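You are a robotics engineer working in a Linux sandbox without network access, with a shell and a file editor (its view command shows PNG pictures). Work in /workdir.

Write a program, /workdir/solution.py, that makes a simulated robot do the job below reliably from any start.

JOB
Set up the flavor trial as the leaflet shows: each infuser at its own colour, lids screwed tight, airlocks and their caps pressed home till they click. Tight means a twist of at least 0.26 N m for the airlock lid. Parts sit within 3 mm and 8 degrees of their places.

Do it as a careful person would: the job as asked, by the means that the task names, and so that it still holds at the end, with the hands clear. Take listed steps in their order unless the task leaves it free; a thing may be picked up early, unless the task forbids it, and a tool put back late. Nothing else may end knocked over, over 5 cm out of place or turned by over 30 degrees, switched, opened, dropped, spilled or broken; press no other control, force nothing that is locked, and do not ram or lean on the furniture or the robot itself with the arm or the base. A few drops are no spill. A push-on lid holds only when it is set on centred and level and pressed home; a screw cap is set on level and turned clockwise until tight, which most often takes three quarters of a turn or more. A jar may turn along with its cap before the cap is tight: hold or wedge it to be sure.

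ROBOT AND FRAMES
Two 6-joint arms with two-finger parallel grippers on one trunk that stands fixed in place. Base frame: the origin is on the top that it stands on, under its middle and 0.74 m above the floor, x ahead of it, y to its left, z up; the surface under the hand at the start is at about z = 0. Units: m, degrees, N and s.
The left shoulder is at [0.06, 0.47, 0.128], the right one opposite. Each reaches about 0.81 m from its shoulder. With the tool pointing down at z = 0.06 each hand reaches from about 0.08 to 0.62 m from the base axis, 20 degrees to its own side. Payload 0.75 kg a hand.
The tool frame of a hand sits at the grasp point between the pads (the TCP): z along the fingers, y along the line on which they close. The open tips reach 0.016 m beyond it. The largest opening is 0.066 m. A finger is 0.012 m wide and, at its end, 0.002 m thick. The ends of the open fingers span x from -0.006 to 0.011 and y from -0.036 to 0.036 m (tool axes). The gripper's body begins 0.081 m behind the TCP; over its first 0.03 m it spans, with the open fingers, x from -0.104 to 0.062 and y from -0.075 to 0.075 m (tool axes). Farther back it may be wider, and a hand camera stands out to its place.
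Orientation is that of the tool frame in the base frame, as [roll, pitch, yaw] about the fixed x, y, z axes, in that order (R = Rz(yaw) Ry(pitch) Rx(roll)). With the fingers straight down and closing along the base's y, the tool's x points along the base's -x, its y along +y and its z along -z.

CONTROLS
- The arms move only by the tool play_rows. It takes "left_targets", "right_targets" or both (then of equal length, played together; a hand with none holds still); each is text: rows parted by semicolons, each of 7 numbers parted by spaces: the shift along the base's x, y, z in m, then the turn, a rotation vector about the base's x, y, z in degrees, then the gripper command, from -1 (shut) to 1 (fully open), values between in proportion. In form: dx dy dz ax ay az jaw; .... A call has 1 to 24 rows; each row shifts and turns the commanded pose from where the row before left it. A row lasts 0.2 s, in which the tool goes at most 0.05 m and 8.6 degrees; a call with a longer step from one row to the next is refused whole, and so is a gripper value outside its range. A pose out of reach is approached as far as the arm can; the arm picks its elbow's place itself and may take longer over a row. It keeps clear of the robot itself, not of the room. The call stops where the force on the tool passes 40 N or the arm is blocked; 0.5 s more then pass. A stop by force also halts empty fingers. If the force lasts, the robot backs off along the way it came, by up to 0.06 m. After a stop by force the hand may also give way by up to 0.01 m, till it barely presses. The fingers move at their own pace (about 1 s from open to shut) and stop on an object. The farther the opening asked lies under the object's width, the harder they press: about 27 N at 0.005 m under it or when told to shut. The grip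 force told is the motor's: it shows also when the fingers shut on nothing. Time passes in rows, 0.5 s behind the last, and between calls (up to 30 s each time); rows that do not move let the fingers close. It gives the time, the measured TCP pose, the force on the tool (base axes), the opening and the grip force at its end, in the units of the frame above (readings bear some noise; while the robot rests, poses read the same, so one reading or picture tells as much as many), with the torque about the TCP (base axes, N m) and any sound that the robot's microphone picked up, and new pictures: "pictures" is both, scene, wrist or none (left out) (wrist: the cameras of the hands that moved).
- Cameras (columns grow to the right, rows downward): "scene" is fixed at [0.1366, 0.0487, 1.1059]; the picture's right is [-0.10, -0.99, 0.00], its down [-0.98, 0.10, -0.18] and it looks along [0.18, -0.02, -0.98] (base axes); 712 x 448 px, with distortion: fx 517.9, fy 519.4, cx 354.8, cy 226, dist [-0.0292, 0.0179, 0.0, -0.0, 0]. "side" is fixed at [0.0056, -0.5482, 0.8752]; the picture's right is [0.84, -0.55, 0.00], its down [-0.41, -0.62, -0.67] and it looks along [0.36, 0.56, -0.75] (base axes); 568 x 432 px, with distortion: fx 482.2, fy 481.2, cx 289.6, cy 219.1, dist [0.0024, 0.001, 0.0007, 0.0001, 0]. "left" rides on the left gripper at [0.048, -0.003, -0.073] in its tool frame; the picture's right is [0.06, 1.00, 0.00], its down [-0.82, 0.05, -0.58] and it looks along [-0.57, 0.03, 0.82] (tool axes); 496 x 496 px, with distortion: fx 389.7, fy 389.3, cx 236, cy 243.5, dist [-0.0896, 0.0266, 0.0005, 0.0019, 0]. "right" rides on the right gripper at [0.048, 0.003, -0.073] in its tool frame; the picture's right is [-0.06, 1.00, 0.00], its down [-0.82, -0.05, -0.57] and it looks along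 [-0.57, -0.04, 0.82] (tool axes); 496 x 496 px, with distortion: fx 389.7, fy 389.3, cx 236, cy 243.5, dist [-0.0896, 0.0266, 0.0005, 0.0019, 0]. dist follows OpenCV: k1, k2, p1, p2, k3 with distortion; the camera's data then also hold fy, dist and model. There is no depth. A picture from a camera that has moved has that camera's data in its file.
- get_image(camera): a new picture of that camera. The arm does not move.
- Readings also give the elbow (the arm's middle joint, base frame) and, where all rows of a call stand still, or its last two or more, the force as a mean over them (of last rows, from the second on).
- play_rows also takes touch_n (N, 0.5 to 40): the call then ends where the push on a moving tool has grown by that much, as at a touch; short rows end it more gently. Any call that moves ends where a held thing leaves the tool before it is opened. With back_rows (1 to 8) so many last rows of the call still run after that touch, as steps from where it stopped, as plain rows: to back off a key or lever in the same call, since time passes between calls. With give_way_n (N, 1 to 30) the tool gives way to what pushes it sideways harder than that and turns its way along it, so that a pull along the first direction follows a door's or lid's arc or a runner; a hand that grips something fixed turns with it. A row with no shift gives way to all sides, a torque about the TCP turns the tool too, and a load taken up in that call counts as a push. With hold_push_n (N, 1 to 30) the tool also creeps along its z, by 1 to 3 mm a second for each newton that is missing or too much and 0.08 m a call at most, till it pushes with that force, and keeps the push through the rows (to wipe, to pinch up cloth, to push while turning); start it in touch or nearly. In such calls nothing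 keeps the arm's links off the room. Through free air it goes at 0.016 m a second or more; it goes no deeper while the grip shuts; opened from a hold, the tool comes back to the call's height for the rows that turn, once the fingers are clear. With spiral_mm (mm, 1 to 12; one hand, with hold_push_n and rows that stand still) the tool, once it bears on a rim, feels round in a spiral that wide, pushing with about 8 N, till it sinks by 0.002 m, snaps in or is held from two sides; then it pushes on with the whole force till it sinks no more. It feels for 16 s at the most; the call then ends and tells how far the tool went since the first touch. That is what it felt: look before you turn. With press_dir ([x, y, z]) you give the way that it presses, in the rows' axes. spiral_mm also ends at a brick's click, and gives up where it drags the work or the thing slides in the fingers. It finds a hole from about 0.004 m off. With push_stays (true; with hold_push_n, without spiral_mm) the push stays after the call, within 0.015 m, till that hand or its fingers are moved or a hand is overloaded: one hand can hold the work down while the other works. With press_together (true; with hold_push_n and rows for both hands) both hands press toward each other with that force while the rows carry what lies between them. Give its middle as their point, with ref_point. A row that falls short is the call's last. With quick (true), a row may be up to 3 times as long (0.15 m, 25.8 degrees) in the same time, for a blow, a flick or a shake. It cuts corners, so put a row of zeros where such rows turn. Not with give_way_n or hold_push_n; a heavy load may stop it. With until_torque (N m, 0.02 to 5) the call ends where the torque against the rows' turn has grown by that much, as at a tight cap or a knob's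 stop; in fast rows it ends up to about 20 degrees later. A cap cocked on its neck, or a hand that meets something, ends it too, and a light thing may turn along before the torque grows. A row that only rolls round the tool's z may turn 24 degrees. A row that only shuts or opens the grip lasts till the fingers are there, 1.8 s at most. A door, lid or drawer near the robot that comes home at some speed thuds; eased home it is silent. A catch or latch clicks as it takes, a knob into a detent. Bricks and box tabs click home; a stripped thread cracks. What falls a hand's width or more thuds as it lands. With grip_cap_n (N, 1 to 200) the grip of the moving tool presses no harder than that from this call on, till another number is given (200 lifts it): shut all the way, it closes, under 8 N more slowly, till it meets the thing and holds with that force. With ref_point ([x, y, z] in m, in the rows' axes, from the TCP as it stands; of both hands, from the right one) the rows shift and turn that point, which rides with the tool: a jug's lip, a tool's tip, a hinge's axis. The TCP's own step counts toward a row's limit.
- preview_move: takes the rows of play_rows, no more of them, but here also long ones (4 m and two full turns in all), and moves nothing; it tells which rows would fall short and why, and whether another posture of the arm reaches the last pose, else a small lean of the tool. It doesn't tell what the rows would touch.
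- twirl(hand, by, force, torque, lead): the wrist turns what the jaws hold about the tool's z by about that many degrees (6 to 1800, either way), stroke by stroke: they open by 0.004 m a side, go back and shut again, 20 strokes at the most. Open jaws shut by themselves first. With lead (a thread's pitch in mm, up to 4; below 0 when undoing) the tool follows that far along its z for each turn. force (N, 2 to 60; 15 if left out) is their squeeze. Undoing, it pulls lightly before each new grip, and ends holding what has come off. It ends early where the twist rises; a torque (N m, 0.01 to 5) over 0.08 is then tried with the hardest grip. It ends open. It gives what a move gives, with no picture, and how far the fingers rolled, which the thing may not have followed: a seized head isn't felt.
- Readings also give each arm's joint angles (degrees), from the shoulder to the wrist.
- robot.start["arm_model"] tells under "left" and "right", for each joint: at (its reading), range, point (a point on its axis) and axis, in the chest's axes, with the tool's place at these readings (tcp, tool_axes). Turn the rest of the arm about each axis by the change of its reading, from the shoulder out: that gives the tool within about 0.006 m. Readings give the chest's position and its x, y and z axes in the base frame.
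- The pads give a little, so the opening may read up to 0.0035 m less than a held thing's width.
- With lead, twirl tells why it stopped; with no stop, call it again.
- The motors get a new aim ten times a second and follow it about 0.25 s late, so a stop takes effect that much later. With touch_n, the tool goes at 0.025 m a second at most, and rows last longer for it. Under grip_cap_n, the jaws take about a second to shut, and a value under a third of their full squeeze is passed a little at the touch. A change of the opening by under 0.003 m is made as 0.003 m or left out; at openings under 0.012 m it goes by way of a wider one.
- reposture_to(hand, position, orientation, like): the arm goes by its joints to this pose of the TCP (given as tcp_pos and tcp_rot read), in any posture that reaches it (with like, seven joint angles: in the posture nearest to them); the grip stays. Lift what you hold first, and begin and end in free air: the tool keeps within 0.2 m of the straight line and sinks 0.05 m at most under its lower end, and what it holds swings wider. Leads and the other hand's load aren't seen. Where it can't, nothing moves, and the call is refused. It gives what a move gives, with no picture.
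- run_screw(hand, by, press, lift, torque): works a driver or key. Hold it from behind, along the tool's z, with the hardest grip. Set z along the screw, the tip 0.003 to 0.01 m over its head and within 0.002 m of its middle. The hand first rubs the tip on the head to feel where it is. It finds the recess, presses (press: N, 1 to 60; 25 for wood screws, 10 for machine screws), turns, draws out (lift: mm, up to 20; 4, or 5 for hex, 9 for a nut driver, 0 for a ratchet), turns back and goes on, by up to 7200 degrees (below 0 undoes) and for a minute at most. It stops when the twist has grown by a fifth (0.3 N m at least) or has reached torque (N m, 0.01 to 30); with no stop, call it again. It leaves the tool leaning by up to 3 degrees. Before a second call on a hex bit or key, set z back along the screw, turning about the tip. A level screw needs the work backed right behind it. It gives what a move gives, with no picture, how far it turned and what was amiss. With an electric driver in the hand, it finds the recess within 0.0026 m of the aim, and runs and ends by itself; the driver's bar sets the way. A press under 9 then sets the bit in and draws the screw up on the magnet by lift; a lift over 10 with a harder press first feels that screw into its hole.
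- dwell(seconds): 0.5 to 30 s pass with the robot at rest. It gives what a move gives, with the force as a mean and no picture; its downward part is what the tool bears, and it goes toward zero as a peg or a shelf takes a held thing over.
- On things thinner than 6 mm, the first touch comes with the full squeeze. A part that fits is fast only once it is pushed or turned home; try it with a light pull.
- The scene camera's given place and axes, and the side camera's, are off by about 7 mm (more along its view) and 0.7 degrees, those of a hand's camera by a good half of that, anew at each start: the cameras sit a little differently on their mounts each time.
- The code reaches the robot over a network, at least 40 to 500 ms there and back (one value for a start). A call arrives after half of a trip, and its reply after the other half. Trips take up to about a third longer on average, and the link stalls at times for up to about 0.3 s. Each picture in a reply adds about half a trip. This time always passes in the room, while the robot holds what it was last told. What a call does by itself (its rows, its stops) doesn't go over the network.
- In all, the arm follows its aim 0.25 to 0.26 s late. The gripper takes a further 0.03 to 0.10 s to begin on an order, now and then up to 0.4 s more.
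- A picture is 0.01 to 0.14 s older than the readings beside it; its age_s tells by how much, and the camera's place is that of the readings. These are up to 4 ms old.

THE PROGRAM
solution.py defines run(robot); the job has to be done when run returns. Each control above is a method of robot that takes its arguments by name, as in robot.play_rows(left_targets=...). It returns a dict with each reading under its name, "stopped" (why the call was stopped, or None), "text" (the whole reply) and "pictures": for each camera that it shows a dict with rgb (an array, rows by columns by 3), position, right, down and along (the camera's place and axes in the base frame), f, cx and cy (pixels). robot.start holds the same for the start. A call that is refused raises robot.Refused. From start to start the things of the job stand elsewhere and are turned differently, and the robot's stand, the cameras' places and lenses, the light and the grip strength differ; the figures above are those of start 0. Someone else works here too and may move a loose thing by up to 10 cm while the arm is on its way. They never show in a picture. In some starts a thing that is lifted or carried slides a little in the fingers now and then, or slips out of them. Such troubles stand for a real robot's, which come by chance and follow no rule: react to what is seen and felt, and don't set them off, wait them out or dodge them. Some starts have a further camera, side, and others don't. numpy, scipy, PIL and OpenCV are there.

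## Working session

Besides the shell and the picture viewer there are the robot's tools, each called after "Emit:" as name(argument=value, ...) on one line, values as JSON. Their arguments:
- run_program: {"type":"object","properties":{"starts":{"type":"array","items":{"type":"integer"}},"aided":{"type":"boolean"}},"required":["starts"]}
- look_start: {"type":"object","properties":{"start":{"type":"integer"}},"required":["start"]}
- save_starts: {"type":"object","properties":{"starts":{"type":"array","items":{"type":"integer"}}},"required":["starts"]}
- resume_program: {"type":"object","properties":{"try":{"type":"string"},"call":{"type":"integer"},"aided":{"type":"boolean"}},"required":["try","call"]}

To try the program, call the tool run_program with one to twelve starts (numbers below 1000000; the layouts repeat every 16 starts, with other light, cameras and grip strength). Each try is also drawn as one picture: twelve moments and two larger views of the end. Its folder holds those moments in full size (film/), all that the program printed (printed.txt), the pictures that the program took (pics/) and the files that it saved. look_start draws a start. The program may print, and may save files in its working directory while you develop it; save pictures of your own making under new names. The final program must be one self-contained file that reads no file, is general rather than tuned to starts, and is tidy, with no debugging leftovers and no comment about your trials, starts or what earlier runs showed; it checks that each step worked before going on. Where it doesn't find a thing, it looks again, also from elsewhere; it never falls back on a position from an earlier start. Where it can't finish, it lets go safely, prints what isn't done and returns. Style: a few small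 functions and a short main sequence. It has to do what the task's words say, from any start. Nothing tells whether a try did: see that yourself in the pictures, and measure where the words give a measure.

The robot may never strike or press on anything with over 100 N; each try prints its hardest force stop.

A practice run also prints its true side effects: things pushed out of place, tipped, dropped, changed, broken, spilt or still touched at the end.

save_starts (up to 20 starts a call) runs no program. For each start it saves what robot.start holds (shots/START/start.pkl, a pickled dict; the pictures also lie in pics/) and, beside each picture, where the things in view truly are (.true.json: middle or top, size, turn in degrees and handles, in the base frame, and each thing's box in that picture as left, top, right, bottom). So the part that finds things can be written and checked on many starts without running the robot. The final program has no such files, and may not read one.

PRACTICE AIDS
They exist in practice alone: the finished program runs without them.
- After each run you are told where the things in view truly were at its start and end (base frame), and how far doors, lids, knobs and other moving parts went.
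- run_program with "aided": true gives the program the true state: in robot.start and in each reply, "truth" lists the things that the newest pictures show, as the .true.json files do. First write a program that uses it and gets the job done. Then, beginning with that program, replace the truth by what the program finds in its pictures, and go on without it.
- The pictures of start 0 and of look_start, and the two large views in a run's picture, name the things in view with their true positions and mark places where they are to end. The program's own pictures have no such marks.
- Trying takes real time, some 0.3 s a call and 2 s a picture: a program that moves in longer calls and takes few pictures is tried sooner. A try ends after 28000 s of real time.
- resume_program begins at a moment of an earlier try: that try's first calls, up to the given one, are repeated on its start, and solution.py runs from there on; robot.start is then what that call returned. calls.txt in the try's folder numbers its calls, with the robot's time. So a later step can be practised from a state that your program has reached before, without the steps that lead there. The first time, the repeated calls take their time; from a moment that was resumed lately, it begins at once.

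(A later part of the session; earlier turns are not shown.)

Emit:
run_program(starts=[300,301,302,303,304,305,306,307,308,309,310,311], aided=false)

```text
start 300: the program ran to its end; ended at 1539 s after 921 calls; force stops 0; side effects: none; picture: runs/059_start300/film.png
truly, at the start (base frame, m): jar holder middle [0.291, -0.011, 0.017], turned -90.0 degrees; trial jar middle [0.111, 0.317, 0.048], turned 90.0 degrees; ginger infuser middle [0.371, 0.258, 0.024], turned -18.0 degrees; airlock bell middle [0.192, -0.193, 0.019], turned -38.0 degrees; trial jar middle [0.098, 0.193, 0.048], turned -2.0 degrees; berry infuser middle [0.234, 0.373, 0.024], turned -11.0 degrees; airlock bell middle [0.09, -0.271, 0.019], turned -167.0 degrees; trial jar middle [0.185, 0.224, 0.048], turned -102.0 degrees; mint infuser middle [0.386, 0.388, 0.024], turned -152.0 degrees; airlock bell middle [0.201, -0.367, 0.019], turned -73.0 degrees; stick thermometer middle [0.389, -0.045, 0.067], turned -91.0 degrees; airlock lid middle [0.055, -0.134, 0.011], turned 95.0 degrees; airlock body middle [0.476, 0.134, 0.018], turned -13.0 degrees; airlock cap middle [0.105, 0.006, 0.006], turned 6.0 degrees; airlock lid middle [0.31, -0.263, 0.011], turned -109.0 degrees; airlock body middle [0.475, 0.248, 0.018], turned -124.0 degrees
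truly, at the end (base frame, m): jar holder middle [0.291, -0.012, 0.017], turned -90.0 degrees; trial jar middle [0.294, 0.106, 0.056], turned -1.0 degrees; ginger infuser middle [0.295, 0.107, 0.083], turned -115.0 degrees; trial jar middle [0.294, -0.083, 0.056], turned -70.0 degrees; berry infuser middle [0.294, 0.012, 0.082], turned 78.0 degrees; airlock bell middle [0.292, 0.011, 0.154], turned -26.0 degrees; trial jar middle [0.294, 0.011, 0.056], turned 148.0 degrees; mint infuser middle [0.295, -0.083, 0.083], turned -146.0 degrees; airlock bell middle [0.292, -0.083, 0.154], turned 38.0 degrees; stick thermometer middle [0.294, -0.151, 0.072], turned -151.0 degrees; airlock lid middle [0.294, 0.106, 0.103], turned 178.0 degrees; airlock body middle [0.294, 0.011, 0.136], turned 170.0 degrees; airlock cap middle [0.294, 0.011, 0.173], turned 136.0 degrees; airlock lid middle [0.294, -0.083, 0.103], turned -21.0 degrees; airlock body middle [0.294, 0.106, 0.136], turned 20.0 degrees; airlock cap middle [0.294, 0.106, 0.173], turned 94.0 degrees
The flavor trial is set up.

start 301: the program ran to its end; ended at 1758 s after 1225 calls; force stops 0; side effects: none; picture: runs/059_start301/film.png
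truly, at the start (base frame, m): jar holder middle [0.356, 0.0, 0.017], turned -89.0 degrees; trial jar middle [0.182, 0.176, 0.048], turned -23.0 degrees; ginger infuser middle [0.584, 0.286, 0.024], turned 57.0 degrees; airlock bell middle [0.23, -0.206, 0.019], turned -86.0 degrees; trial jar middle [0.243, -0.088, 0.048], turned 104.0 degrees; berry infuser middle [0.26, 0.296, 0.024], turned 88.0 degrees; airlock bell middle [0.451, -0.348, 0.019], turned -50.0 degrees; trial jar middle [0.521, 0.183, 0.048], turned 6.0 degrees; mint infuser middle [0.351, 0.237, 0.024], turned 171.0 degrees; airlock bell middle [0.341, -0.342, 0.019], turned 31.0 degrees; stick thermometer middle [0.455, -0.1, 0.067], turned -90.0 degrees; airlock lid middle [0.093, -0.22, 0.011], turned 82.0 degrees; airlock body middle [0.507, -0.161, 0.018], turned 125.0 degrees; airlock cap middle [0.254, 0.054, 0.006], turned -72.0 degrees; airlock lid middle [0.348, -0.266, 0.011], turned -165.0 degrees; airlock body middle [0.527, 0.063, 0.018], turned -131.0 degrees
truly, at the end (base frame, m): jar holder middle [0.356, -0.002, 0.017], turned -89.0 degrees; trial jar middle [0.36, 0.021, 0.056], turned -129.0 degrees; ginger infuser middle [0.357, 0.117, 0.083], turned 42.0 degrees; airlock bell middle [0.356, 0.116, 0.154], turned -84.0 degrees; trial jar middle [0.36, -0.073, 0.056], turned 124.0 degrees; airlock bell middle [0.359, -0.072, 0.154], turned -50.0 degrees; trial jar middle [0.358, 0.117, 0.056], turned -116.0 degrees; airlock bell middle [0.359, 0.019, 0.154], turned -84.0 degrees; stick thermometer middle [0.361, -0.14, 0.072], turned -90.0 degrees; airlock lid middle [0.358, 0.117, 0.103], turned -124.0 degrees; airlock body middle [0.36, -0.073, 0.136], turned -150.0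 degrees; airlock cap middle [0.358, 0.117, 0.173], turned -72.0 degrees; airlock lid middle [0.36, -0.073, 0.103], turned -93.0 degrees; airlock body middle [0.36, 0.021, 0.136], turned -169.0 degrees; airlock cap middle [0.36, 0.021, 0.173], turned -18.0 degrees; airlock lid middle [0.36, 0.021, 0.103], turned 72.0 degrees
Trying again: the airlock body does not go in
The flavor trial is set up.

start 302: the program ran to its end; ended at 1534 s after 997 calls; force stops 0; side effects: none; picture: runs/059_start302/film.png
truly, at the start (base frame, m): jar holder middle [0.341, 0.06, 0.017], turned -92.0 degrees; trial jar middle [0.109, 0.22, 0.048], turned -16.0 degrees; ginger infuser middle [0.434, 0.269, 0.024], turned 5.0 degrees; airlock bell middle [0.13, -0.222, 0.019], turned -30.0 degrees; trial jar middle [0.101, 0.307, 0.048], turned 180.0 degrees; berry infuser middle [0.332, 0.399, 0.024], turned -88.0 degrees; airlock bell middle [0.44, -0.284, 0.019], turned 2.0 degrees; trial jar middle [0.245, 0.26, 0.048], turned -163.0 degrees; mint infuser middle [0.507, 0.436, 0.024], turned -145.0 degrees; airlock bell middle [0.19, -0.225, 0.019], turned 66.0 degrees; stick thermometer middle [0.426, -0.034, 0.067], turned -90.0 degrees; airlock lid middle [0.259, -0.167, 0.011], turned -47.0 degrees; airlock body middle [0.501, -0.006, 0.018], turned -20.0 degrees; airlock cap middle [0.235, 0.179, 0.006], turned 43.0 degrees; airlock lid middle [0.367, -0.161, 0.011], turned -97.0 degrees; airlock body middle [0.523, 0.141, 0.018], turned -33.0 degrees
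truly, at the end (base frame, m): jar holder middle [0.34, 0.059, 0.017], turned -92.0 degrees; trial jar middle [0.341, -0.012, 0.056], turned 62.0 degrees; ginger infuser middle [0.348, 0.178, 0.083], turned -93.0 degrees; airlock bell middle [0.348, 0.176, 0.154], turned -28.0 degrees; trial jar middle [0.348, 0.177, 0.056], turned 79.0 degrees; berry infuser middle [0.344, 0.081, 0.083], turned 156.0 degrees; airlock bell middle [0.339, -0.012, 0.154], turned -1.0 degrees; trial jar middle [0.344, 0.082, 0.056], turned 84.0 degrees; mint infuser middle [0.34, -0.012, 0.083], turned 122.0 degrees; airlock bell middle [0.343, 0.081, 0.154], turned -63.0 degrees; stick thermometer middle [0.338, -0.08, 0.072], turned -90.0 degrees; airlock lid middle [0.341, -0.012, 0.103], turned 36.0 degrees; airlock body middle [0.341, -0.012, 0.136], turned -156.0 degrees; airlock cap middle [0.348, 0.177, 0.173], turned 43.0 degrees; airlock lid middle [0.344, 0.082, 0.103], turned -36.0 degrees; airlock body middle [0.348, 0.177, 0.136], turned -115.0 degrees
Trying again: the hand has met something
The flavor trial is set up.

start 303: the program ran to its end; ended at 1580 s after 1055 calls; force stops 0; side effects: none; picture: runs/059_start303/film.png
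truly, at the start (base frame, m): jar holder middle [0.268, -0.022, 0.017], turned -92.0 degrees; trial jar middle [0.273, 0.339, 0.048], turned -157.0 degrees; ginger infuser middle [0.391, 0.349, 0.024], turned -97.0 degrees; airlock bell middle [0.346, -0.046, 0.019], turned -67.0 degrees; trial jar middle [0.548, 0.278, 0.048], turned 148.0 degrees; berry infuser middle [0.163, 0.236, 0.024], turned -20.0 degrees; airlock bell middle [0.354, -0.166, 0.019], turned 173.0 degrees; trial jar middle [0.372, 0.202, 0.048], turned -80.0 degrees; mint infuser middle [0.294, 0.204, 0.024], turned 171.0 degrees; airlock bell middle [0.025, -0.25, 0.019], turned 52.0 degrees; stick thermometer middle [0.405, -0.1, 0.067], turned -90.0 degrees; airlock lid middle [0.195, -0.234, 0.011], turned -92.0 degrees; airlock body middle [0.496, 0.024, 0.018], turned -151.0 degrees; airlock cap middle [0.153, 0.072, 0.006], turned -59.0 degrees; airlock lid middle [0.306, -0.295, 0.011], turned 127.0 degrees; airlock body middle [0.356, 0.081, 0.018], turned -161.0 degrees
truly, at the end (base frame, m): jar holder middle [0.266, -0.025, 0.017], turned -93.0 degrees; trial jar middle [0.276, 0.092, 0.056], turned -67.0 degrees; ginger infuser middle [0.276, 0.091, 0.082], turned 174.0 degrees; airlock bell middle [0.275, 0.093, 0.154], turned -63.0 degrees; trial jar middle [0.271, -0.003, 0.056], turned 46.0 degrees; berry infuser middle [0.271, -0.003, 0.083], turned -92.0 degrees; airlock bell middle [0.269, -0.003, 0.154], turned 168.0 degrees; trial jar middle [0.265, -0.098, 0.056], turned -40.0 degrees; mint infuser middle [0.266, -0.097, 0.082], turned 168.0 degrees; airlock bell middle [0.263, -0.099, 0.154], turned 55.0 degrees; stick thermometer middle [0.261, -0.164, 0.072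], turned -71.0 degrees; airlock lid middle [0.276, 0.092, 0.103], turned 93.0 degrees; airlock body middle [0.265, -0.098, 0.136], turned 73.0 degrees; airlock cap middle [0.276, 0.092, 0.173], turned -51.0 degrees; airlock lid middle [0.265, -0.098, 0.103], turned -147.0 degrees; airlock body middle [0.271, -0.003, 0.136], turned -166.0 degrees
Trying again: the jar is not where it was
Trying again: a part slipped out of the left hand
Trying again: the lid does not go in
The flavor trial is set up.

start 304: the program ran to its end; ended at 1563 s after 1057 calls; force stops 0; side effects: none; picture: runs/059_start304/film.png
truly, at the start (base frame, m): jar holder middle [0.33, 0.04, 0.017], turned -90.0 degrees; trial jar middle [0.13, 0.026, 0.048], turned -160.0 degrees; ginger infuser middle [0.456, 0.291, 0.024], turned 6.0 degrees; airlock bell middle [0.479, -0.149, 0.019], turned 88.0 degrees; trial jar middle [0.384, 0.421, 0.048], turned -169.0 degrees; berry infuser middle [0.279, 0.444, 0.024], turned 23.0 degrees; airlock bell middle [0.524, -0.013, 0.019], turned 76.0 degrees; trial jar middle [0.489, 0.406, 0.048], turned -41.0 degrees; mint infuser middle [0.343, 0.323, 0.024], turned -74.0 degrees; airlock bell middle [0.092, -0.085, 0.019], turned 157.0 degrees; stick thermometer middle [0.455, -0.05, 0.067], turned -90.0 degrees; airlock lid middle [0.232, -0.248, 0.011], turned 132.0 degrees; airlock body middle [0.407, 0.162, 0.018], turned -157.0 degrees; airlock cap middle [0.235, 0.197, 0.006], turned 169.0 degrees; airlock lid middle [0.337, -0.193, 0.011], turned -29.0 degrees; airlock body middle [0.484, 0.2, 0.018], turned 142.0 degrees
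truly, at the end (base frame, m): jar holder middle [0.329, 0.039, 0.017], turned -90.0 degrees; trial jar middle [0.332, -0.034, 0.056], turned -135.0 degrees; ginger infuser middle [0.334, 0.157, 0.083], turned -111.0 degrees; airlock bell middle [0.331, -0.032, 0.154], turned 82.0 degrees; trial jar middle [0.333, 0.157, 0.056], turned 75.0 degrees; berry infuser middle [0.333, 0.062, 0.083], turned -85.0 degrees; airlock bell middle [0.333, 0.159, 0.154], turned 65.0 degrees; trial jar middle [0.333, 0.062, 0.056], turned -150.0 degrees; mint infuser middle [0.332, -0.033, 0.083], turned -34.0 degrees; airlock bell middle [0.331, 0.063, 0.154], turned -37.0 degrees; stick thermometer middle [0.332, -0.1, 0.072], turned -77.0 degrees; airlock lid middle [0.332, -0.034, 0.103], turned 63.0 degrees; airlock body middle [0.333, 0.062, 0.136], turned 154.0 degrees; airlock cap middle [0.333, 0.157, 0.173], turned 167.0 degrees; airlock lid middle [0.333, 0.062, 0.103], turned 86.0 degrees; airlock body middle [0.333, 0.157, 0.136], turned -113.0 degrees
Trying again: the jar is not where it was
The flavor trial is set up.

start 305: the program ran to its end; ended at 1136 s after 649 calls; force stops 0; side effects: none; picture: runs/059_start305/film.png
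truly, at the start (base frame, m): jar holder middle [0.315, -0.015, 0.017], turned -86.0 degrees; trial jar middle [0.149, 0.249, 0.048], turned -17.0 degrees; ginger infuser middle [0.465, 0.281, 0.024], turned -133.0 degrees; airlock bell middle [0.337, -0.379, 0.019], turned -133.0 degrees; trial jar middle [0.286, 0.253, 0.048], turned 98.0 degrees; berry infuser middle [0.188, 0.358, 0.024], turned -174.0 degrees; airlock bell middle [0.279, -0.304, 0.019], turned -22.0 degrees; trial jar middle [0.384, 0.24, 0.048], turned -78.0 degrees; mint infuser middle [0.287, 0.351, 0.024], turned -90.0 degrees; airlock bell middle [0.45, -0.264, 0.019], turned -107.0 degrees; stick thermometer middle [0.405, -0.1, 0.067], turned -90.0 degrees; airlock lid middle [0.178, -0.232, 0.011], turned 15.0 degrees; airlock body middle [0.476, 0.148, 0.018], turned -61.0 degrees; airlock cap middle [0.112, 0.1, 0.006], turned 139.0 degrees; airlock lid middle [0.305, -0.238, 0.011], turned -90.0 degrees; airlock body middle [0.488, -0.069, 0.018], turned -17.0 degrees
truly, at the end (base frame, m): jar holder middle [0.315, -0.015, 0.017], turned -86.0 degrees; trial jar middle [0.121, 0.281, 0.027], turned 35.0 degrees; ginger infuser middle [0.465, 0.281, 0.024], turned -133.0 degrees; airlock bell middle [0.337, -0.379, 0.019], turned -133.0 degrees; trial jar middle [0.317, 0.008, 0.056], turned 117.0 degrees; berry infuser middle [0.188, 0.358, 0.024], turned -174.0 degrees; airlock bell middle [0.279, -0.304, 0.019], turned -22.0 degrees; trial jar middle [0.323, -0.086, 0.056], turned -143.0 degrees; mint infuser middle [0.287, 0.351, 0.024], turned -90.0 degrees; airlock bell middle [0.45, -0.264, 0.019], turned -107.0 degrees; stick thermometer middle [0.405, -0.1, 0.067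], turned -90.0 degrees; airlock lid middle [0.178, -0.232, 0.011], turned 15.0 degrees; airlock body middle [0.476, 0.148, 0.018], turned -61.0 degrees; airlock cap middle [0.112, 0.1, 0.006], turned 139.0 degrees; airlock lid middle [0.305, -0.238, 0.011], turned -90.0 degrees; airlock body middle [0.488, -0.069, 0.018], turned -17.0 degrees
Trying again: a part slipped out of the left hand
Trying again: the jar does not go in
Trying again: the jar does not lie as it seemed
Trying again: the jar is not where it was
Trying again: the jar is not where it was
Trying again: the jar is not where it was
Trying again: the jar is out of reach
Trying again: the jar is not where it was
Trying again: the jar is not where it was
Trying again: the jar is not found
Not done: lid, lid, lid, infuser, infuser, infuser, airlock cap, airlock cap, airlock cap, airlock body, airlock body, airlock body, airlock bell, airlock bell, airlock bell, jar, thermometer

start 306: the program ran to its end; ended at 1716 s after 997 calls; force stops 0; side effects: none; picture: runs/059_start306/film.png
truly, at the start (base frame, m): jar holder middle [0.33, -0.01, 0.017], turned -90.0 degrees; trial jar middle [0.139, 0.095, 0.048], turned 88.0 degrees; ginger infuser middle [0.517, 0.303, 0.024], turned 111.0 degrees; airlock bell middle [0.404, -0.053, 0.019], turned 117.0 degrees; trial jar middle [0.172, 0.298, 0.048], turned 62.0 degrees; berry infuser middle [0.369, 0.28, 0.024], turned -164.0 degrees; airlock bell middle [0.544, -0.291, 0.019], turned -175.0 degrees; trial jar middle [0.458, 0.216, 0.048], turned 141.0 degrees; mint infuser middle [0.38, 0.382, 0.024], turned 104.0 degrees; airlock bell middle [0.271, -0.35, 0.019], turned -154.0 degrees; stick thermometer middle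 [0.455, -0.1, 0.067], turned -90.0 degrees; airlock lid middle [0.22, -0.245, 0.011], turned -75.0 degrees; airlock body middle [0.487, -0.188, 0.018], turned 87.0 degrees; airlock cap middle [0.231, -0.014, 0.006], turned -95.0 degrees; airlock lid middle [0.355, -0.231, 0.011], turned -71.0 degrees; airlock body middle [0.275, 0.28, 0.018], turned 93.0 degrees
truly, at the end (base frame, m): jar holder middle [0.328, -0.01, 0.017], turned -90.0 degrees; trial jar middle [0.333, -0.082, 0.056], turned 2.0 degrees; ginger infuser middle [0.332, 0.108, 0.082], turned 4.0 degrees; airlock bell middle [0.33, 0.109, 0.154], turned 123.0 degrees; trial jar middle [0.332, 0.108, 0.056], turned -38.0 degrees; berry infuser middle [0.332, 0.013, 0.083], turned -173.0 degrees; airlock bell middle [0.331, 0.015, 0.154], turned -88.0 degrees; trial jar middle [0.332, 0.013, 0.056], turned 33.0 degrees; mint infuser middle [0.332, -0.082, 0.083], turned 114.0 degrees; airlock bell middle [0.331, -0.082, 0.154], turned -157.0 degrees; stick thermometer middle [0.332, -0.149, 0.072], turned -50.0 degrees; airlock lid middle [0.332, 0.013, 0.103], turned -13.0 degrees; airlock body middle [0.333, -0.082, 0.136], turned -54.0 degrees; airlock cap middle [0.332, 0.013, 0.173], turned 175.0 degrees; airlock lid middle [0.332, 0.108, 0.103], turned 13.0 degrees; airlock body middle [0.332, 0.108, 0.136], turned 11.0 degrees
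The flavor trial is set up.

start 307: the program ran to its end; ended at 1980 s after 1037 calls; force stops 0; side effects: none; picture: runs/059_start307/film.png
truly, at the start (base frame, m): jar holder middle [0.277, 0.012, 0.017], turned 89.0 degrees; trial jar middle [0.188, 0.253, 0.048], turned -95.0 degrees; ginger infuser middle [0.391, 0.359, 0.024], turned -97.0 degrees; airlock bell middle [0.202, -0.12, 0.019], turned -112.0 degrees; trial jar middle [0.567, 0.199, 0.048], turned 136.0 degrees; berry infuser middle [0.202, 0.359, 0.024], turned 80.0 degrees; airlock bell middle [0.384, -0.335, 0.019], turned -156.0 degrees; trial jar middle [0.387, 0.192, 0.048], turned 56.0 degrees; mint infuser middle [0.293, 0.265, 0.024], turned -116.0 degrees; airlock bell middle [0.503, -0.072, 0.019], turned -129.0 degrees; stick thermometer middle [0.388, -0.083, 0.067], turned -101.0 degrees; airlock lid middle [0.178, -0.302, 0.011], turned 70.0 degrees; airlock body middle [0.477, 0.243, 0.018], turned -176.0 degrees; airlock cap middle [0.124, 0.043, 0.006], turned -60.0 degrees; airlock lid middle [0.285, -0.235, 0.011], turned -41.0 degrees; airlock body middle [0.137, 0.146, 0.018], turned 102.0 degrees
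truly, at the end (base frame, m): jar holder middle [0.275, 0.013, 0.017], turned 88.0 degrees; trial jar middle [0.273, 0.085, 0.056], turned 173.0 degrees; ginger infuser middle [0.267, -0.103, 0.083], turned -77.0 degrees; airlock bell middle [0.269, -0.009, 0.154], turned -111.0 degrees; trial jar middle [0.269, -0.009, 0.056], turned 18.0 degrees; berry infuser middle [0.269, -0.01, 0.083], turned 84.0 degrees; airlock bell middle [0.266, -0.103, 0.154], turned -157.0 degrees; trial jar middle [0.267, -0.104, 0.056], turned -63.0 degrees; mint infuser middle [0.273, 0.085, 0.083], turned 151.0 degrees; airlock bell middle [0.272, 0.087, 0.154], turned -92.0 degrees; stick thermometer middle [0.275, 0.153, 0.072], turned -98.0 degrees; airlock lid middle [0.267, -0.104, 0.103], turned 154.0 degrees; airlock body middle [0.273, 0.085, 0.136], turned -140.0 degrees; airlock cap middle [0.273, 0.085, 0.173], turned -59.0 degrees; airlock lid middle [0.269, -0.009, 0.103], turned 166.0 degrees; airlock body middle [0.269, -0.009, 0.136], turned -179.0 degrees
The flavor trial is set up.

start 308: the program ran to its end; ended at 1512 s after 1034 calls; force stops 0; side effects: none; picture: runs/059_start308/film.png
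truly, at the start (base frame, m): jar holder middle [0.361, 0.053, 0.017], turned -85.0 degrees; trial jar middle [0.124, -0.035, 0.048], turned 73.0 degrees; ginger infuser middle [0.538, 0.287, 0.024], turned 89.0 degrees; airlock bell middle [0.209, -0.098, 0.019], turned -151.0 degrees; trial jar middle [0.299, 0.294, 0.048], turned 162.0 degrees; berry infuser middle [0.196, 0.317, 0.024], turned -60.0 degrees; airlock bell middle [0.125, -0.253, 0.019], turned -154.0 degrees; trial jar middle [0.127, 0.122, 0.048], turned 58.0 degrees; mint infuser middle [0.414, 0.287, 0.024], turned 7.0 degrees; airlock bell middle [0.172, -0.164, 0.019], turned 46.0 degrees; stick thermometer middle [0.455, -0.05, 0.067], turned -90.0 degrees; airlock lid middle [0.267, -0.17, 0.011], turned -94.0 degrees; airlock body middle [0.267, 0.414, 0.018], turned -79.0 degrees; airlock cap middle [0.219, 0.128, 0.006], turned 114.0 degrees; airlock lid middle [0.356, -0.209, 0.011], turned -103.0 degrees; airlock body middle [0.534, -0.072, 0.018], turned 155.0 degrees
truly, at the end (base frame, m): jar holder middle [0.359, 0.052, 0.017], turned -85.0 degrees; trial jar middle [0.369, -0.02, 0.056], turned 88.0 degrees; ginger infuser middle [0.352, 0.17, 0.083], turned -26.0 degrees; airlock bell middle [0.352, 0.168, 0.154], turned -30.0 degrees; trial jar middle [0.353, 0.17, 0.056], turned 59.0 degrees; berry infuser middle [0.361, 0.075, 0.083], turned -140.0 degrees; airlock bell middle [0.367, -0.019, 0.154], turned -35.0 degrees; trial jar middle [0.361, 0.075, 0.056], turned -26.0 degrees; mint infuser middle [0.369, -0.019, 0.083], turned 19.0 degrees; airlock bell middle [0.361, 0.076, 0.154], turned 122.0 degrees; stick thermometer middle [0.374, -0.086, 0.072], turned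 -90.0 degrees; airlock lid middle [0.353, 0.17, 0.103], turned -26.0 degrees; airlock body middle [0.353, 0.17, 0.136], turned 76.0 degrees; airlock cap middle [0.353, 0.17, 0.173], turned 116.0 degrees; airlock lid middle [0.369, -0.02, 0.103], turned -40.0 degrees; airlock body middle [0.369, -0.02, 0.136], turned 139.0 degrees
The flavor trial is set up.

start 309: the program ran to its end; ended at 1530 s after 1064 calls; force stops 0; side effects: none; picture: runs/059_start309/film.png
truly, at the start (base frame, m): jar holder middle [0.325, 0.024, 0.017], turned -95.0 degrees; trial jar middle [0.281, 0.271, 0.048], turned 16.0 degrees; ginger infuser middle [0.51, 0.405, 0.024], turned -179.0 degrees; airlock bell middle [0.582, -0.334, 0.019], turned 178.0 degrees; trial jar middle [0.064, 0.26, 0.048], turned -54.0 degrees; berry infuser middle [0.175, 0.33, 0.024], turned -79.0 degrees; airlock bell middle [0.289, -0.35, 0.019], turned -145.0 degrees; trial jar middle [0.172, 0.245, 0.048], turned -89.0 degrees; mint infuser middle [0.49, 0.281, 0.024], turned 171.0 degrees; airlock bell middle [0.44, -0.107, 0.019], turned -106.0 degrees; stick thermometer middle [0.42, -0.047, 0.067], turned -94.0 degrees; airlock lid middle [0.281, -0.204, 0.011], turned -94.0 degrees; airlock body middle [0.512, 0.009, 0.018], turned 40.0 degrees; airlock cap middle [0.221, 0.11, 0.006], turned 167.0 degrees; airlock lid middle [0.365, -0.192, 0.011], turned -86.0 degrees; airlock body middle [0.533, 0.186, 0.018], turned -136.0 degrees
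truly, at the end (base frame, m): jar holder middle [0.323, 0.023, 0.017], turned -95.0 degrees; trial jar middle [0.337, 0.14, 0.056], turned -94.0 degrees; ginger infuser middle [0.338, 0.14, 0.082], turned 76.0 degrees; airlock bell middle [0.327, 0.044, 0.154], turned -123.0 degrees; trial jar middle [0.328, 0.046, 0.056], turned -155.0 degrees; berry infuser middle [0.328, 0.046, 0.083], turned -116.0 degrees; airlock bell middle [0.317, -0.049, 0.154], turned 4.0 degrees; trial jar middle [0.319, -0.049, 0.056], turned -31.0 degrees; mint infuser middle [0.319, -0.048, 0.083], turned 141.0 degrees; airlock bell middle [0.335, 0.141, 0.154], turned -167.0 degrees; stick thermometer middle [0.313, -0.115, 0.072], turned -93.0 degrees; airlock lid middle [0.328, 0.046, 0.103], turned -20.0 degrees; airlock body middle [0.328, 0.046, 0.136], turned -156.0 degrees; airlock cap middle [0.337, 0.14, 0.173], turned 168.0 degrees; airlock lid middle [0.337, 0.14, 0.103], turned -123.0 degrees; airlock body middle [0.337, 0.14, 0.136], turned -139.0 degrees
Trying again: a part slipped out of the right hand
The flavor trial is set up.

start 310: the program ran to its end; ended at 1401 s after 968 calls; force stops 0; side effects: none; picture: runs/059_start310/film.png
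truly, at the start (base frame, m): jar holder middle [0.37, 0.013, 0.017], turned -90.0 degrees; trial jar middle [0.127, 0.222, 0.048], turned 154.0 degrees; ginger infuser middle [0.495, 0.329, 0.024], turned 55.0 degrees; airlock bell middle [0.28, -0.12, 0.019], turned -124.0 degrees; trial jar middle [0.264, 0.468, 0.048], turned 89.0 degrees; berry infuser middle [0.234, 0.286, 0.024], turned -51.0 degrees; airlock bell middle [0.452, -0.275, 0.019], turned -162.0 degrees; trial jar middle [0.502, 0.214, 0.048], turned -93.0 degrees; mint infuser middle [0.392, 0.299, 0.024], turned -39.0 degrees; airlock bell middle [0.4, -0.247, 0.019], turned 143.0 degrees; stick thermometer middle [0.473, -0.073, 0.067], turned -97.0 degrees; airlock lid middle [0.171, -0.154, 0.011], turned -153.0 degrees; airlock body middle [0.315, 0.238, 0.018], turned -6.0 degrees; airlock cap middle [0.258, 0.155, 0.006], turned -83.0 degrees; airlock lid middle [0.276, -0.238, 0.011], turned -179.0 degrees; airlock body middle [0.49, -0.206, 0.018], turned -63.0 degrees
truly, at the end (base frame, m): jar holder middle [0.369, 0.012, 0.017], turned -91.0 degrees; trial jar middle [0.373, 0.035, 0.056], turned 32.0 degrees; ginger infuser middle [0.375, 0.13, 0.083], turned -39.0 degrees; airlock bell middle [0.372, 0.129, 0.154], turned 140.0 degrees; trial jar middle [0.374, 0.13, 0.056], turned -3.0 degrees; berry infuser middle [0.373, 0.035, 0.083], turned -57.0 degrees; airlock bell middle [0.371, -0.06, 0.154], turned 7.0 degrees; trial jar middle [0.372, -0.06, 0.056], turned 1.0 degrees; mint infuser middle [0.371, -0.06, 0.082], turned 4.0 degrees; airlock bell middle [0.371, 0.036, 0.154], turned -25.0 degrees; stick thermometer middle [0.371, -0.127, 0.072], turned -96.0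 degrees; airlock lid middle [0.373, 0.035, 0.103], turned -105.0 degrees; airlock body middle [0.374, 0.13, 0.136], turned 29.0 degrees; airlock cap middle [0.374, 0.13, 0.173], turned -83.0 degrees; airlock lid middle [0.372, -0.06, 0.103], turned 0.0 degrees; airlock body middle [0.372, -0.06, 0.136], turned 150.0 degrees
The flavor trial is set up.

start 311: the program ran to its end; ended at 1406 s after 986 calls; force stops 0; side effects: none; picture: runs/059_start311/film.png
truly, at the start (base frame, m): jar holder middle [0.335, 0.007, 0.017], turned -90.0 degrees; trial jar middle [0.076, 0.213, 0.048], turned -156.0 degrees; ginger infuser middle [0.483, 0.378, 0.024], turned 29.0 degrees; airlock bell middle [0.465, -0.34, 0.019], turned -33.0 degrees; trial jar middle [0.227, 0.419, 0.048], turned 15.0 degrees; berry infuser middle [0.138, 0.306, 0.024], turned -101.0 degrees; airlock bell middle [0.412, -0.284, 0.019], turned -67.0 degrees; trial jar middle [0.48, 0.156, 0.048], turned -66.0 degrees; mint infuser middle [0.268, 0.33, 0.024], turned 93.0 degrees; airlock bell middle [0.154, -0.116, 0.019], turned -102.0 degrees; stick thermometer middle [0.473, -0.107, 0.067], turned -89.0 degrees; airlock lid middle [0.204, -0.222, 0.011], turned -111.0 degrees; airlock body middle [0.418, -0.029, 0.026], turned 25.0 degrees; airlock cap middle [0.238, 0.262, 0.006], turned 163.0 degrees; airlock lid middle [0.34, -0.24, 0.011], turned 48.0 degrees; airlock body middle [0.368, 0.278, 0.018], turned -144.0 degrees
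truly, at the end (base frame, m): jar holder middle [0.334, 0.006, 0.017], turned -90.0 degrees; trial jar middle [0.338, 0.029, 0.056], turned 91.0 degrees; ginger infuser middle [0.339, 0.124, 0.083], turned -77.0 degrees; airlock bell middle [0.337, -0.064, 0.154], turned -34.0 degrees; trial jar middle [0.338, 0.124, 0.056], turned -90.0 degrees; berry infuser middle [0.339, 0.029, 0.083], turned -64.0 degrees; airlock bell middle [0.338, 0.029, 0.154], turned 111.0 degrees; trial jar middle [0.337, -0.066, 0.056], turned 180.0 degrees; mint infuser middle [0.337, -0.066, 0.082], turned 116.0 degrees; airlock bell middle [0.336, 0.123, 0.154], turned -103.0 degrees; stick thermometer middle [0.337, -0.134, 0.072], turned -68.0 degrees; airlock lid middle [0.338, 0.029, 0.103], turned -50.0 degrees; airlock body middle [0.337, -0.066, 0.136], turned -26.0 degrees; airlock cap middle [0.338, 0.124, 0.173], turned 165.0 degrees; airlock lid middle [0.337, -0.066, 0.103], turned 126.0 degrees; airlock body middle [0.338, 0.029, 0.136], turned 97.0 degrees
The flavor trial is set up.
```

```bash
cd /workdir && cp solution.py old/solution_059.py && ls runs/059_start305 runs/059_start305/film | head -40 && ls runs/059_start305/pics | wc -l && cat runs/059_start305/printed.txt && head -5 runs/059_start305/calls.txt | cut -c1-200
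```

```text
runs/059_start305:
calls.txt
film
film.png
pics
printed.txt
solution.py

runs/059_start305/film:
00_0s.png
01_52s.png
02_105s.png
03_184s.png
04_265s.png
05_408s.png
06_632s.png
07_707s.png
08_765s.png
09_936s.png
10_1001s.png
11_1136s.png
282
Trying again: a part slipped out of the left hand
Trying again: the jar does not go in
Trying again: the jar does not lie as it seemed
Trying again: the jar is not where it was
Trying again: the jar is not where it was
Trying again: the jar is not where it was
Trying again: the jar is out of reach
Trying again: the jar is not where it was
Trying again: the jar is not where it was
Trying again: the jar is not found
Not done: lid, lid, lid, infuser, infuser, infuser, airlock cap, airlock cap, airlock cap, airlock body, airlock body, airlock body, airlock bell, airlock bell, airlock bell, jar, thermometer
1 5.1 s play_rows
2 5.9 s reposture_to
3 11.4 s play_rows
4 13.2 s play_rows
5 14.2 s reposture_to
```

View /workdir/runs/059_start305/film.png

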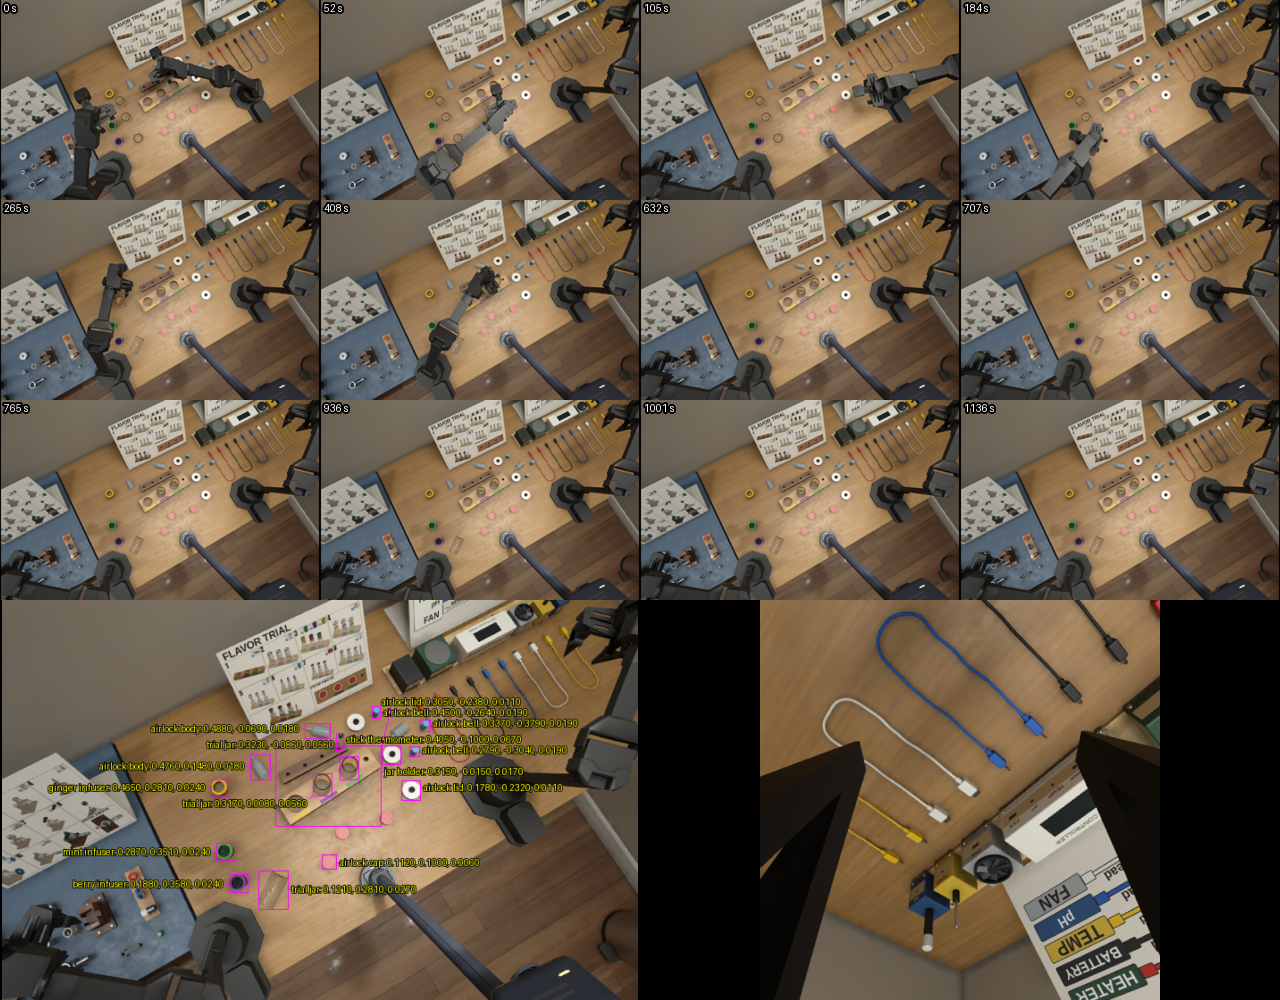

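```bash
cd /workdir && for s in 300 301 302 303 304 305 306 307 308 309 310 311; do echo $s $(stat -c %y runs/059_start$s/solution.py | cut -c12-19) $(stat -c %y runs/059_start$s/film.png | cut -c12-19); done; ls runs/059_start305/pics | grep png | tr '\n' ' '; cat dev/log.py | head -120
```

```text
300 14:17:38 00:00:00
301 14:18:01 00:00:00
302 14:18:01 00:00:00
303 14:17:38 00:00:00
304 14:18:14 00:00:00
305 14:18:15 00:00:00
306 14:17:38 00:00:00
307 14:18:12 00:00:00
308 14:17:37 00:00:00
309 14:18:14 00:00:00
310 14:18:00 00:00:00
311 14:18:01 00:00:00
000_left.png 000_right.png 000_scene.png 000_side.png 008_scene.png 013_left.png 017_left.png 021_left.png 024_left.png 028_left.png 032_left.png 036_left.png 044_right.png 048_right.png 052_right.png 055_right.png 059_right.png 063_right.png 067_right.png 072_scene.png 077_left.png 080_left.png 088_right.png 092_right.png 101_left.png 104_left.png 116_scene.png 117_scene.png 121_left.png 125_left.png 128_left.png 134_left.png 151_left.png 155_left.png 159_left.png 164_left.png 171_left.png 184_left.png 186_left.png 197_left.png 200_left.png 212_left.png 214_left.png 227_left.png 229_left.png 240_left.png 242_left.png 255_left.png 257_left.png 267_left.png 269_left.png 279_left.png 281_left.png 291_left.png 293_left.png 304_left.png 306_left.png 317_left.png 319_left.png 329_left.png 331_left.png 342_left.png 344_left.png 354_left.png 356_left.png 367_left.png 369_left.png 378_left.png 380_left.png 391_left.png 393_left.png 403_left.png 405_left.png 408_left.png 419_scene.png 423_right.png 427_right.png 434_right.png 448_right.png 452_right.png 460_left.png 466_left.png 472_scene.png 473_scene.png 477_left.png 480_left.png 483_left.png 489_scene.png 490_scene.png 494_left.png 497_left.png 500_left.png 506_scene.png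 507_scene.png 511_left.png 517_right.png 520_right.png 524_right.png 529_scene.png 530_scene.png 534_left.png 540_right.png 547_left.png 553_right.png 556_right.png 563_left.png 569_right.png 572_right.png 575_right.png 578_right.png 584_left.png 587_left.png 591_left.png 596_right.png 599_right.png 602_right.png 607_scene.png 608_scene.png 612_left.png 615_left.png 618_left.png 624_scene.png 625_scene.png 628_right.png 631_right.png 636_scene.png 637_scene.png 640_left.png 643_left.png 649_right.png 652_right.png 658_left.png 664_right.png 667_right.png 670_right.png 676_left.png 679_left.png 682_left.png 687_right.png 691_right.png 694_right.png 

# ======================= dev layer (never in the final program)
import pickle as _pk, os as _os, time as _time, traceback as _tb, json as _json, sys as _sys
np.set_printoptions(suppress=True, precision=1, linewidth=220)
class _D: n = 0; truth = []; fits = []; ov = {}; robot = None; t = 0; bench = None; log = None
_CFG = _json.load(open('/workdir/dev/cfg.json'))
def say(*a):
    if _D.log is None: _D.log = open('dev.txt', 'w')
    print('[%d]' % _D.n, *a, file=_D.log, flush=True)
class Recorder:
    def __init__(s, robot): s._r = robot; s.start = robot.start; s.Refused = robot.Refused
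    def __getattr__(s, name):
        f = getattr(s._r, name)
        def g(**kw):
            o = f(**kw); _D.n += 1; _D.t = o.get('t', _D.t)
            if o.get('truth'): _D.truth = o['truth']
            for p in (o.get('pictures') or {}).values(): p['n'] = _D.n
            h = [l for l in o['text'].splitlines() if l.startswith('heard')]
            if h: say('   HEARD', h)
            u = [l for l in o['text'].splitlines() if not re.match(r'(t|.*joints allow.*|left_.*|right_.*|chest.*|heard.*|stopped.*|truth.*):', l)]
            if u and name == 'play_rows' and not o.get('stopped') and u != getattr(_D, 'u', None): say('   TEXT', str(u)[:250]); _D.u = u
            if o.get('stopped'): say('   STOPPED', o['stopped'][:150])
            if _D.bench is not None and name != 'get_image':
                nm = 'left' if 'left_targets' in kw or kw.get('hand') == 'left' else 'right'; P = np.array(o[nm + '_tcp_pos']); fr = _sys._getframe(1); ch = []
                while fr and len(ch) < 4: ch.append(fr.f_code.co_name); fr = fr.f_back; ch = [c for c in ch if c not in ('play', '_play2', 'go', '_go2', 'g')]
                T = sorted((t for t in _D.truth if norm(np.array(t['centre'][:2]) - P[:2]) < .05), key=lambda t: -t['centre'][2])[:3]
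                if not hasattr(_D, 'cl'): _D.cl = open('calls.log', 'w')
                print(_D.n, nm[0], '<'.join(ch[:2]), (P * 1000).round(1), 'F', np.array(o[nm + '_ft_force']), 'w %.1f' % (o[nm + '_grip_width'] * 1000), *['%s%s/%s/%.0f' % (t['name'].split()[-1][:3], [round(v * 1000) for v in t['centre']], t['tilt'], t['yaw']) for t in T], file=_D.cl, flush=True)
            return o
        return g
def _true(name, at):
    T = [t for t in _D.truth if name.split()[-1] in t['name'] and ('holder' in name) == ('holder' in t['name'])]
    return min(T, key=lambda t: norm(np.array(t['centre']) - at), default=None)
_fit = fit
def fit(view, edges_for, pose, sigma, pivot=np.zeros(3), draws=4000):
    f = _fit(view, edges_for, pose, sigma, pivot, draws); kind = getattr(edges_for, '__self__', None); n = view.picture.get('n', 0); who = _sys._getframe(1).f_code.co_name
    if who in ('refit', 'see_in_stack', '<genexpr>', 'fit_tipped', 'within'): who = _sys._getframe(2).f_code.co_name
    if who == '<listcomp>' or (who == 'inspect' and sigma[1] > .005): who = '<genexpr>'
    if n not in _D.ov: _D.ov = {n: view.rgb[..., ::-1].copy()}; _os.makedirs('ov', exist_ok=True); _pk.dump(dict(view.picture, rgb=cv2.imencode('.png', view.rgb)[1]), open('ov/%04d.pic' % n, 'wb'))
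    uv, _, seen = view.lay(edges_for((inv(f.pose) @ view.pose)[:3, 3]), f.pose); im = _D.ov[n]
    for p, s in zip(uv, seen):
        if abs(p).max() < 5000: cv2.circle(im, (int(round(p[0])), int(round(p[1]))), 1, ((0, 255, 0) if f.match > getattr(kind, 'least', .3) else (0, 0, 255)) if s else (128, 128, 128), -1)
    cv2.imwrite('ov/%04d.jpg' % n, im[::-1, ::-1] if im.shape[0] == im.shape[1] else im)
    txt = ''; t = None
    if kind is not None:
        c = apply(f.pose, [0, 0, kind.height / 2]); t = _true(kind.name, c)
        txt = 'moved %s' % ((c - apply(pose, [0, 0, kind.height / 2])) * 1000) + (' tilt %.1f' % (np.arccos(min(f.pose[2, 2], 1)) / DEG))
        if t and norm(c - t['centre']) < .05: txt += ' | err %s tilt %s' % ((c - t['centre']) * 1000, t['tilt'])
    _D.fits.append(dict(n=n, who=who, kind=getattr(kind, 'name', None), cam=view.pose, open=cv2.imencode('.png', view.open)[1], prior=pose, sigma=sigma, pivot=pivot, pose=f.pose, match=f.match, truth=t))
    if who != '<genexpr>' or f.match > .45: say('  fit', who, getattr(kind, 'name', 'fingers').split()[-1], '%.2f/%.2f' % (f.match, f.seen), txt)
    return f
def _wrap(name, before=None, after=None):
    f = globals()[name]
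    def g(*a, **k):
        if before: say(name, before(*a, **k))
        r = f(*a, **k)
        if after: say(name, '->', after(r, *a, **k))
        return r
    globals()[name] = g
    for k in FASTENINGS:
        if FASTENINGS[k] is f: FASTENINGS[k] = g
def _mv(m):
    if m.arm is None: return 'none'
    g = untwisted(inv(m.part.pose) @ m.take)
    return '%s %s slot %s tilt %.0f head %.0f open %.0f cost %.1f turn %s at %s' % (m.part.kind.name, m.arm.name, m.slot, np.arctan2(g[0, 2], -g[2, 2]) / DEG, bearing(-m.take[:3, 0]) / DEG, m.opening * 1000, m.cost, m.direct, m.part.middle()[:3, 3] * 1000)
def _T(at):
    L = _true('lid', at); J = _true('jar', at - [0, 0, .05]); H = _true('holder', at)
    if not (L and J and H): return ''
    return '| lid %s/%s rel %.0f jar %.0f holder %s %.0f' % ([round(v * 1000) for v in L['centre']], L['tilt'], (L['yaw'] - J['yaw']) % 360, J['yaw'], [round(v * 1000) for v in H['centre'][:2]], H['yaw'])
def _st(a): r = a.reply; return 'F %s Mz %.2f w %.1f g %.0f' % (np.array(r[a.name + '_ft_force']), r[a.name + '_moment'][2], a.width * 1000, r[a.name + '_gripper_force'])
_wrap('pick_up', lambda b, m: _mv(m), lambda r, b, m: _mv(r) + ' ' + _st(r.arm) + ' grasp off %s' % ((inv(r.arm.grasp) @ shift(z=r.part.kind.hold))[:3, 3] * 1000))
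_wrap('reach_in', None, lambda r, a, p: '%s %s' % ((inv(p) @ a.pose)[:3, 3] * 1000, _st(a)))
_wrap('lower', None, lambda r, a, s, k: '%s %s' % (r, ' '.join(_D.trace[-12:])))
_wrap('twist', None, lambda r, a, c, an, l=np.zeros(3): '%.2f lean %.1f q6 %.0f off %s z %.1f %s %s' % (r, norm(l) / DEG, a.sign * a.q[5] / DEG, (a.pose - c)[:2, 3] * 1000, a.pose[2, 3] * 1000, _st(a), _T(c[:3, 3])))
for _n in ('screw_down', 'press_home'): _wrap(_n, lambda b, p: '%s slot %s' % (p.kind.name, p.slot))
_wrap('spot', None, lambda r, v, t, *a: '%s %.2f %s%s' % (t.kind.name, r[0], r[1][:2, 3] * 1000, ' fallen' if a and a[0] else ''))
_wrap('set_down', lambda b, a: a.held.kind.name)
_play = Arm.play; _D.trace = []
def _play2(s, path, **kw):
    r = _play(s, path, **kw); who = _sys._getframe(1).f_code.co_name; up = 2 + (_sys._getframe(2).f_code.co_name == '_go2'); who2 = _sys._getframe(up).f_code.co_name if who == 'go' else who
    e = (s.pose - s.forward(path[-1]))[:3, 3] * 1000
    if r == 'fell short': say('   FELL SHORT', who2, e)
    if who2 == 'line_up': _D.trace = []
    if who2 == 'settle' and _sys._getframe(up + 2).f_code.co_name == 'lower': _D.trace.append('s(%.1f,%.1f,%.1f)' % tuple(e))
    if who2 == 'lower':
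        _D.trace.append('%.0f(%.1f,%.1f,%.1f|%.0f)' % (_sys._getframe(up).f_locals['height'] * 1000, *e, s.reply[s.name + '_ft_force'][2]))
    if who2 == 'press_home': L = _sys._getframe(up if who == 'go' else 1).f_locals; say('   press', L.get('force'), (s.pose - L['pose'] @ L['grasp'])[:3, 3] * 1000, _st(s))
    return r
Arm.play = _play2
def _dump(bench):
    rs = bench.robot; bench.robot = None
    for a in bench.arms: a.robot = None
    keep = [a.reply for a in bench.arms]
    for a in bench.arms: a.reply = {k: v for k, v in a.reply.items() if k != 'pictures'}
    st = dict(arms=[dict(vars(a)) for a in bench.arms], bench={k: v for k, v in vars(bench).items() if k not in ('arms', 'parts', 'holder', 'rack', 'thermometer', 'tried')},
              things=[{k: v for k, v in vars(t).items() if k != 'kind'} for t in [bench.holder, bench.rack, *bench.parts]])
    st['bench']['clutter'] = bench.clutter.astype(np.float16)
    st['bench']['bare'] = (dict(bench.bare.picture, rgb=cv2.imencode('.png', bench.bare.rgb)[1]), bench.bare.pose, cv2.imencode('.png', bench.bare.open)[1])
    _os.makedirs('st', exist_ok=True); _pk.dump(st, open('st/%d.pkl' % _D.n, 'wb'))
    bench.robot = rs
    for a, r in zip(bench.arms, keep): a.robot = rs; a.reply = r
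def _step(f):
    def g(bench, *a):
        if f.__name__ == 'advance':
            _dump(bench); say('=== advance', a[0].name, 't %.0f' % _D.t)
            if a[0].name == _CFG.get('stop_at'): raise KeyboardInterrupt
        elif f.__name__ in ('locate', 'clear_away') and getattr(_D, 'resumed', 0) and _sys._getframe(1).f_code.co_name == 'persist': return
        elif f.__name__ == 'free_hands': say('=== recover')
        try: f(bench, *a)
        except (Mishap, bench.robot.Refused) as m:
            if _sys._getframe(1).f_code.co_name == 'persist':
                say('!!! MISHAP', m); _D.mishaps = getattr(_D, 'mishaps', 0) + 1
                if _D.mishaps >= _CFG.get('mishaps', 3): raise KeyboardInterrupt
            raise
    return g
_prepare = prepare
def prepare(bench):
    _D.bench = bench
    if bench.robot.start.get('t', 0) < 1 : return _prepare(bench)
```

```bash
cd /workdir && cat > dev/pm2.py <<'E'
import sys, cv2, numpy as np, glob
run, names, cols, size = sys.argv[1], sys.argv[2].split(','), int(sys.argv[3]), int(sys.argv[4])
ims=[]
for n in names:
    f=glob.glob('runs/%s/pics/%03d_*.png'%(run,int(n)))[0]; im=cv2.imread(f)
    if im.shape[0]==im.shape[1]: im=im[::-1,::-1]
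    h,w=im.shape[:2]; k=size/max(h,w); im=cv2.resize(im,None,fx=k,fy=k,interpolation=cv2.INTER_AREA)
    o=np.zeros((size,size,3),np.uint8); o[:im.shape[0],:im.shape[1]]=im
    cv2.putText(o,f.split('/')[-1][:-4],(3,14),0,.5,(0,255,255),1); ims.append(o)
while len(ims)%cols: ims.append(0*ims[0])
cv2.imwrite('v/a.png',np.vstack([np.hstack(ims[i:i+cols]) for i in range(0,len(ims),cols)]))
E
python3 dev/pm2.py 059_start305 101,104,117,121,125,128,134,151,155,159,164,171,184,186,403,408,460,466,477,480 5 300
```

```text
(no output)
```

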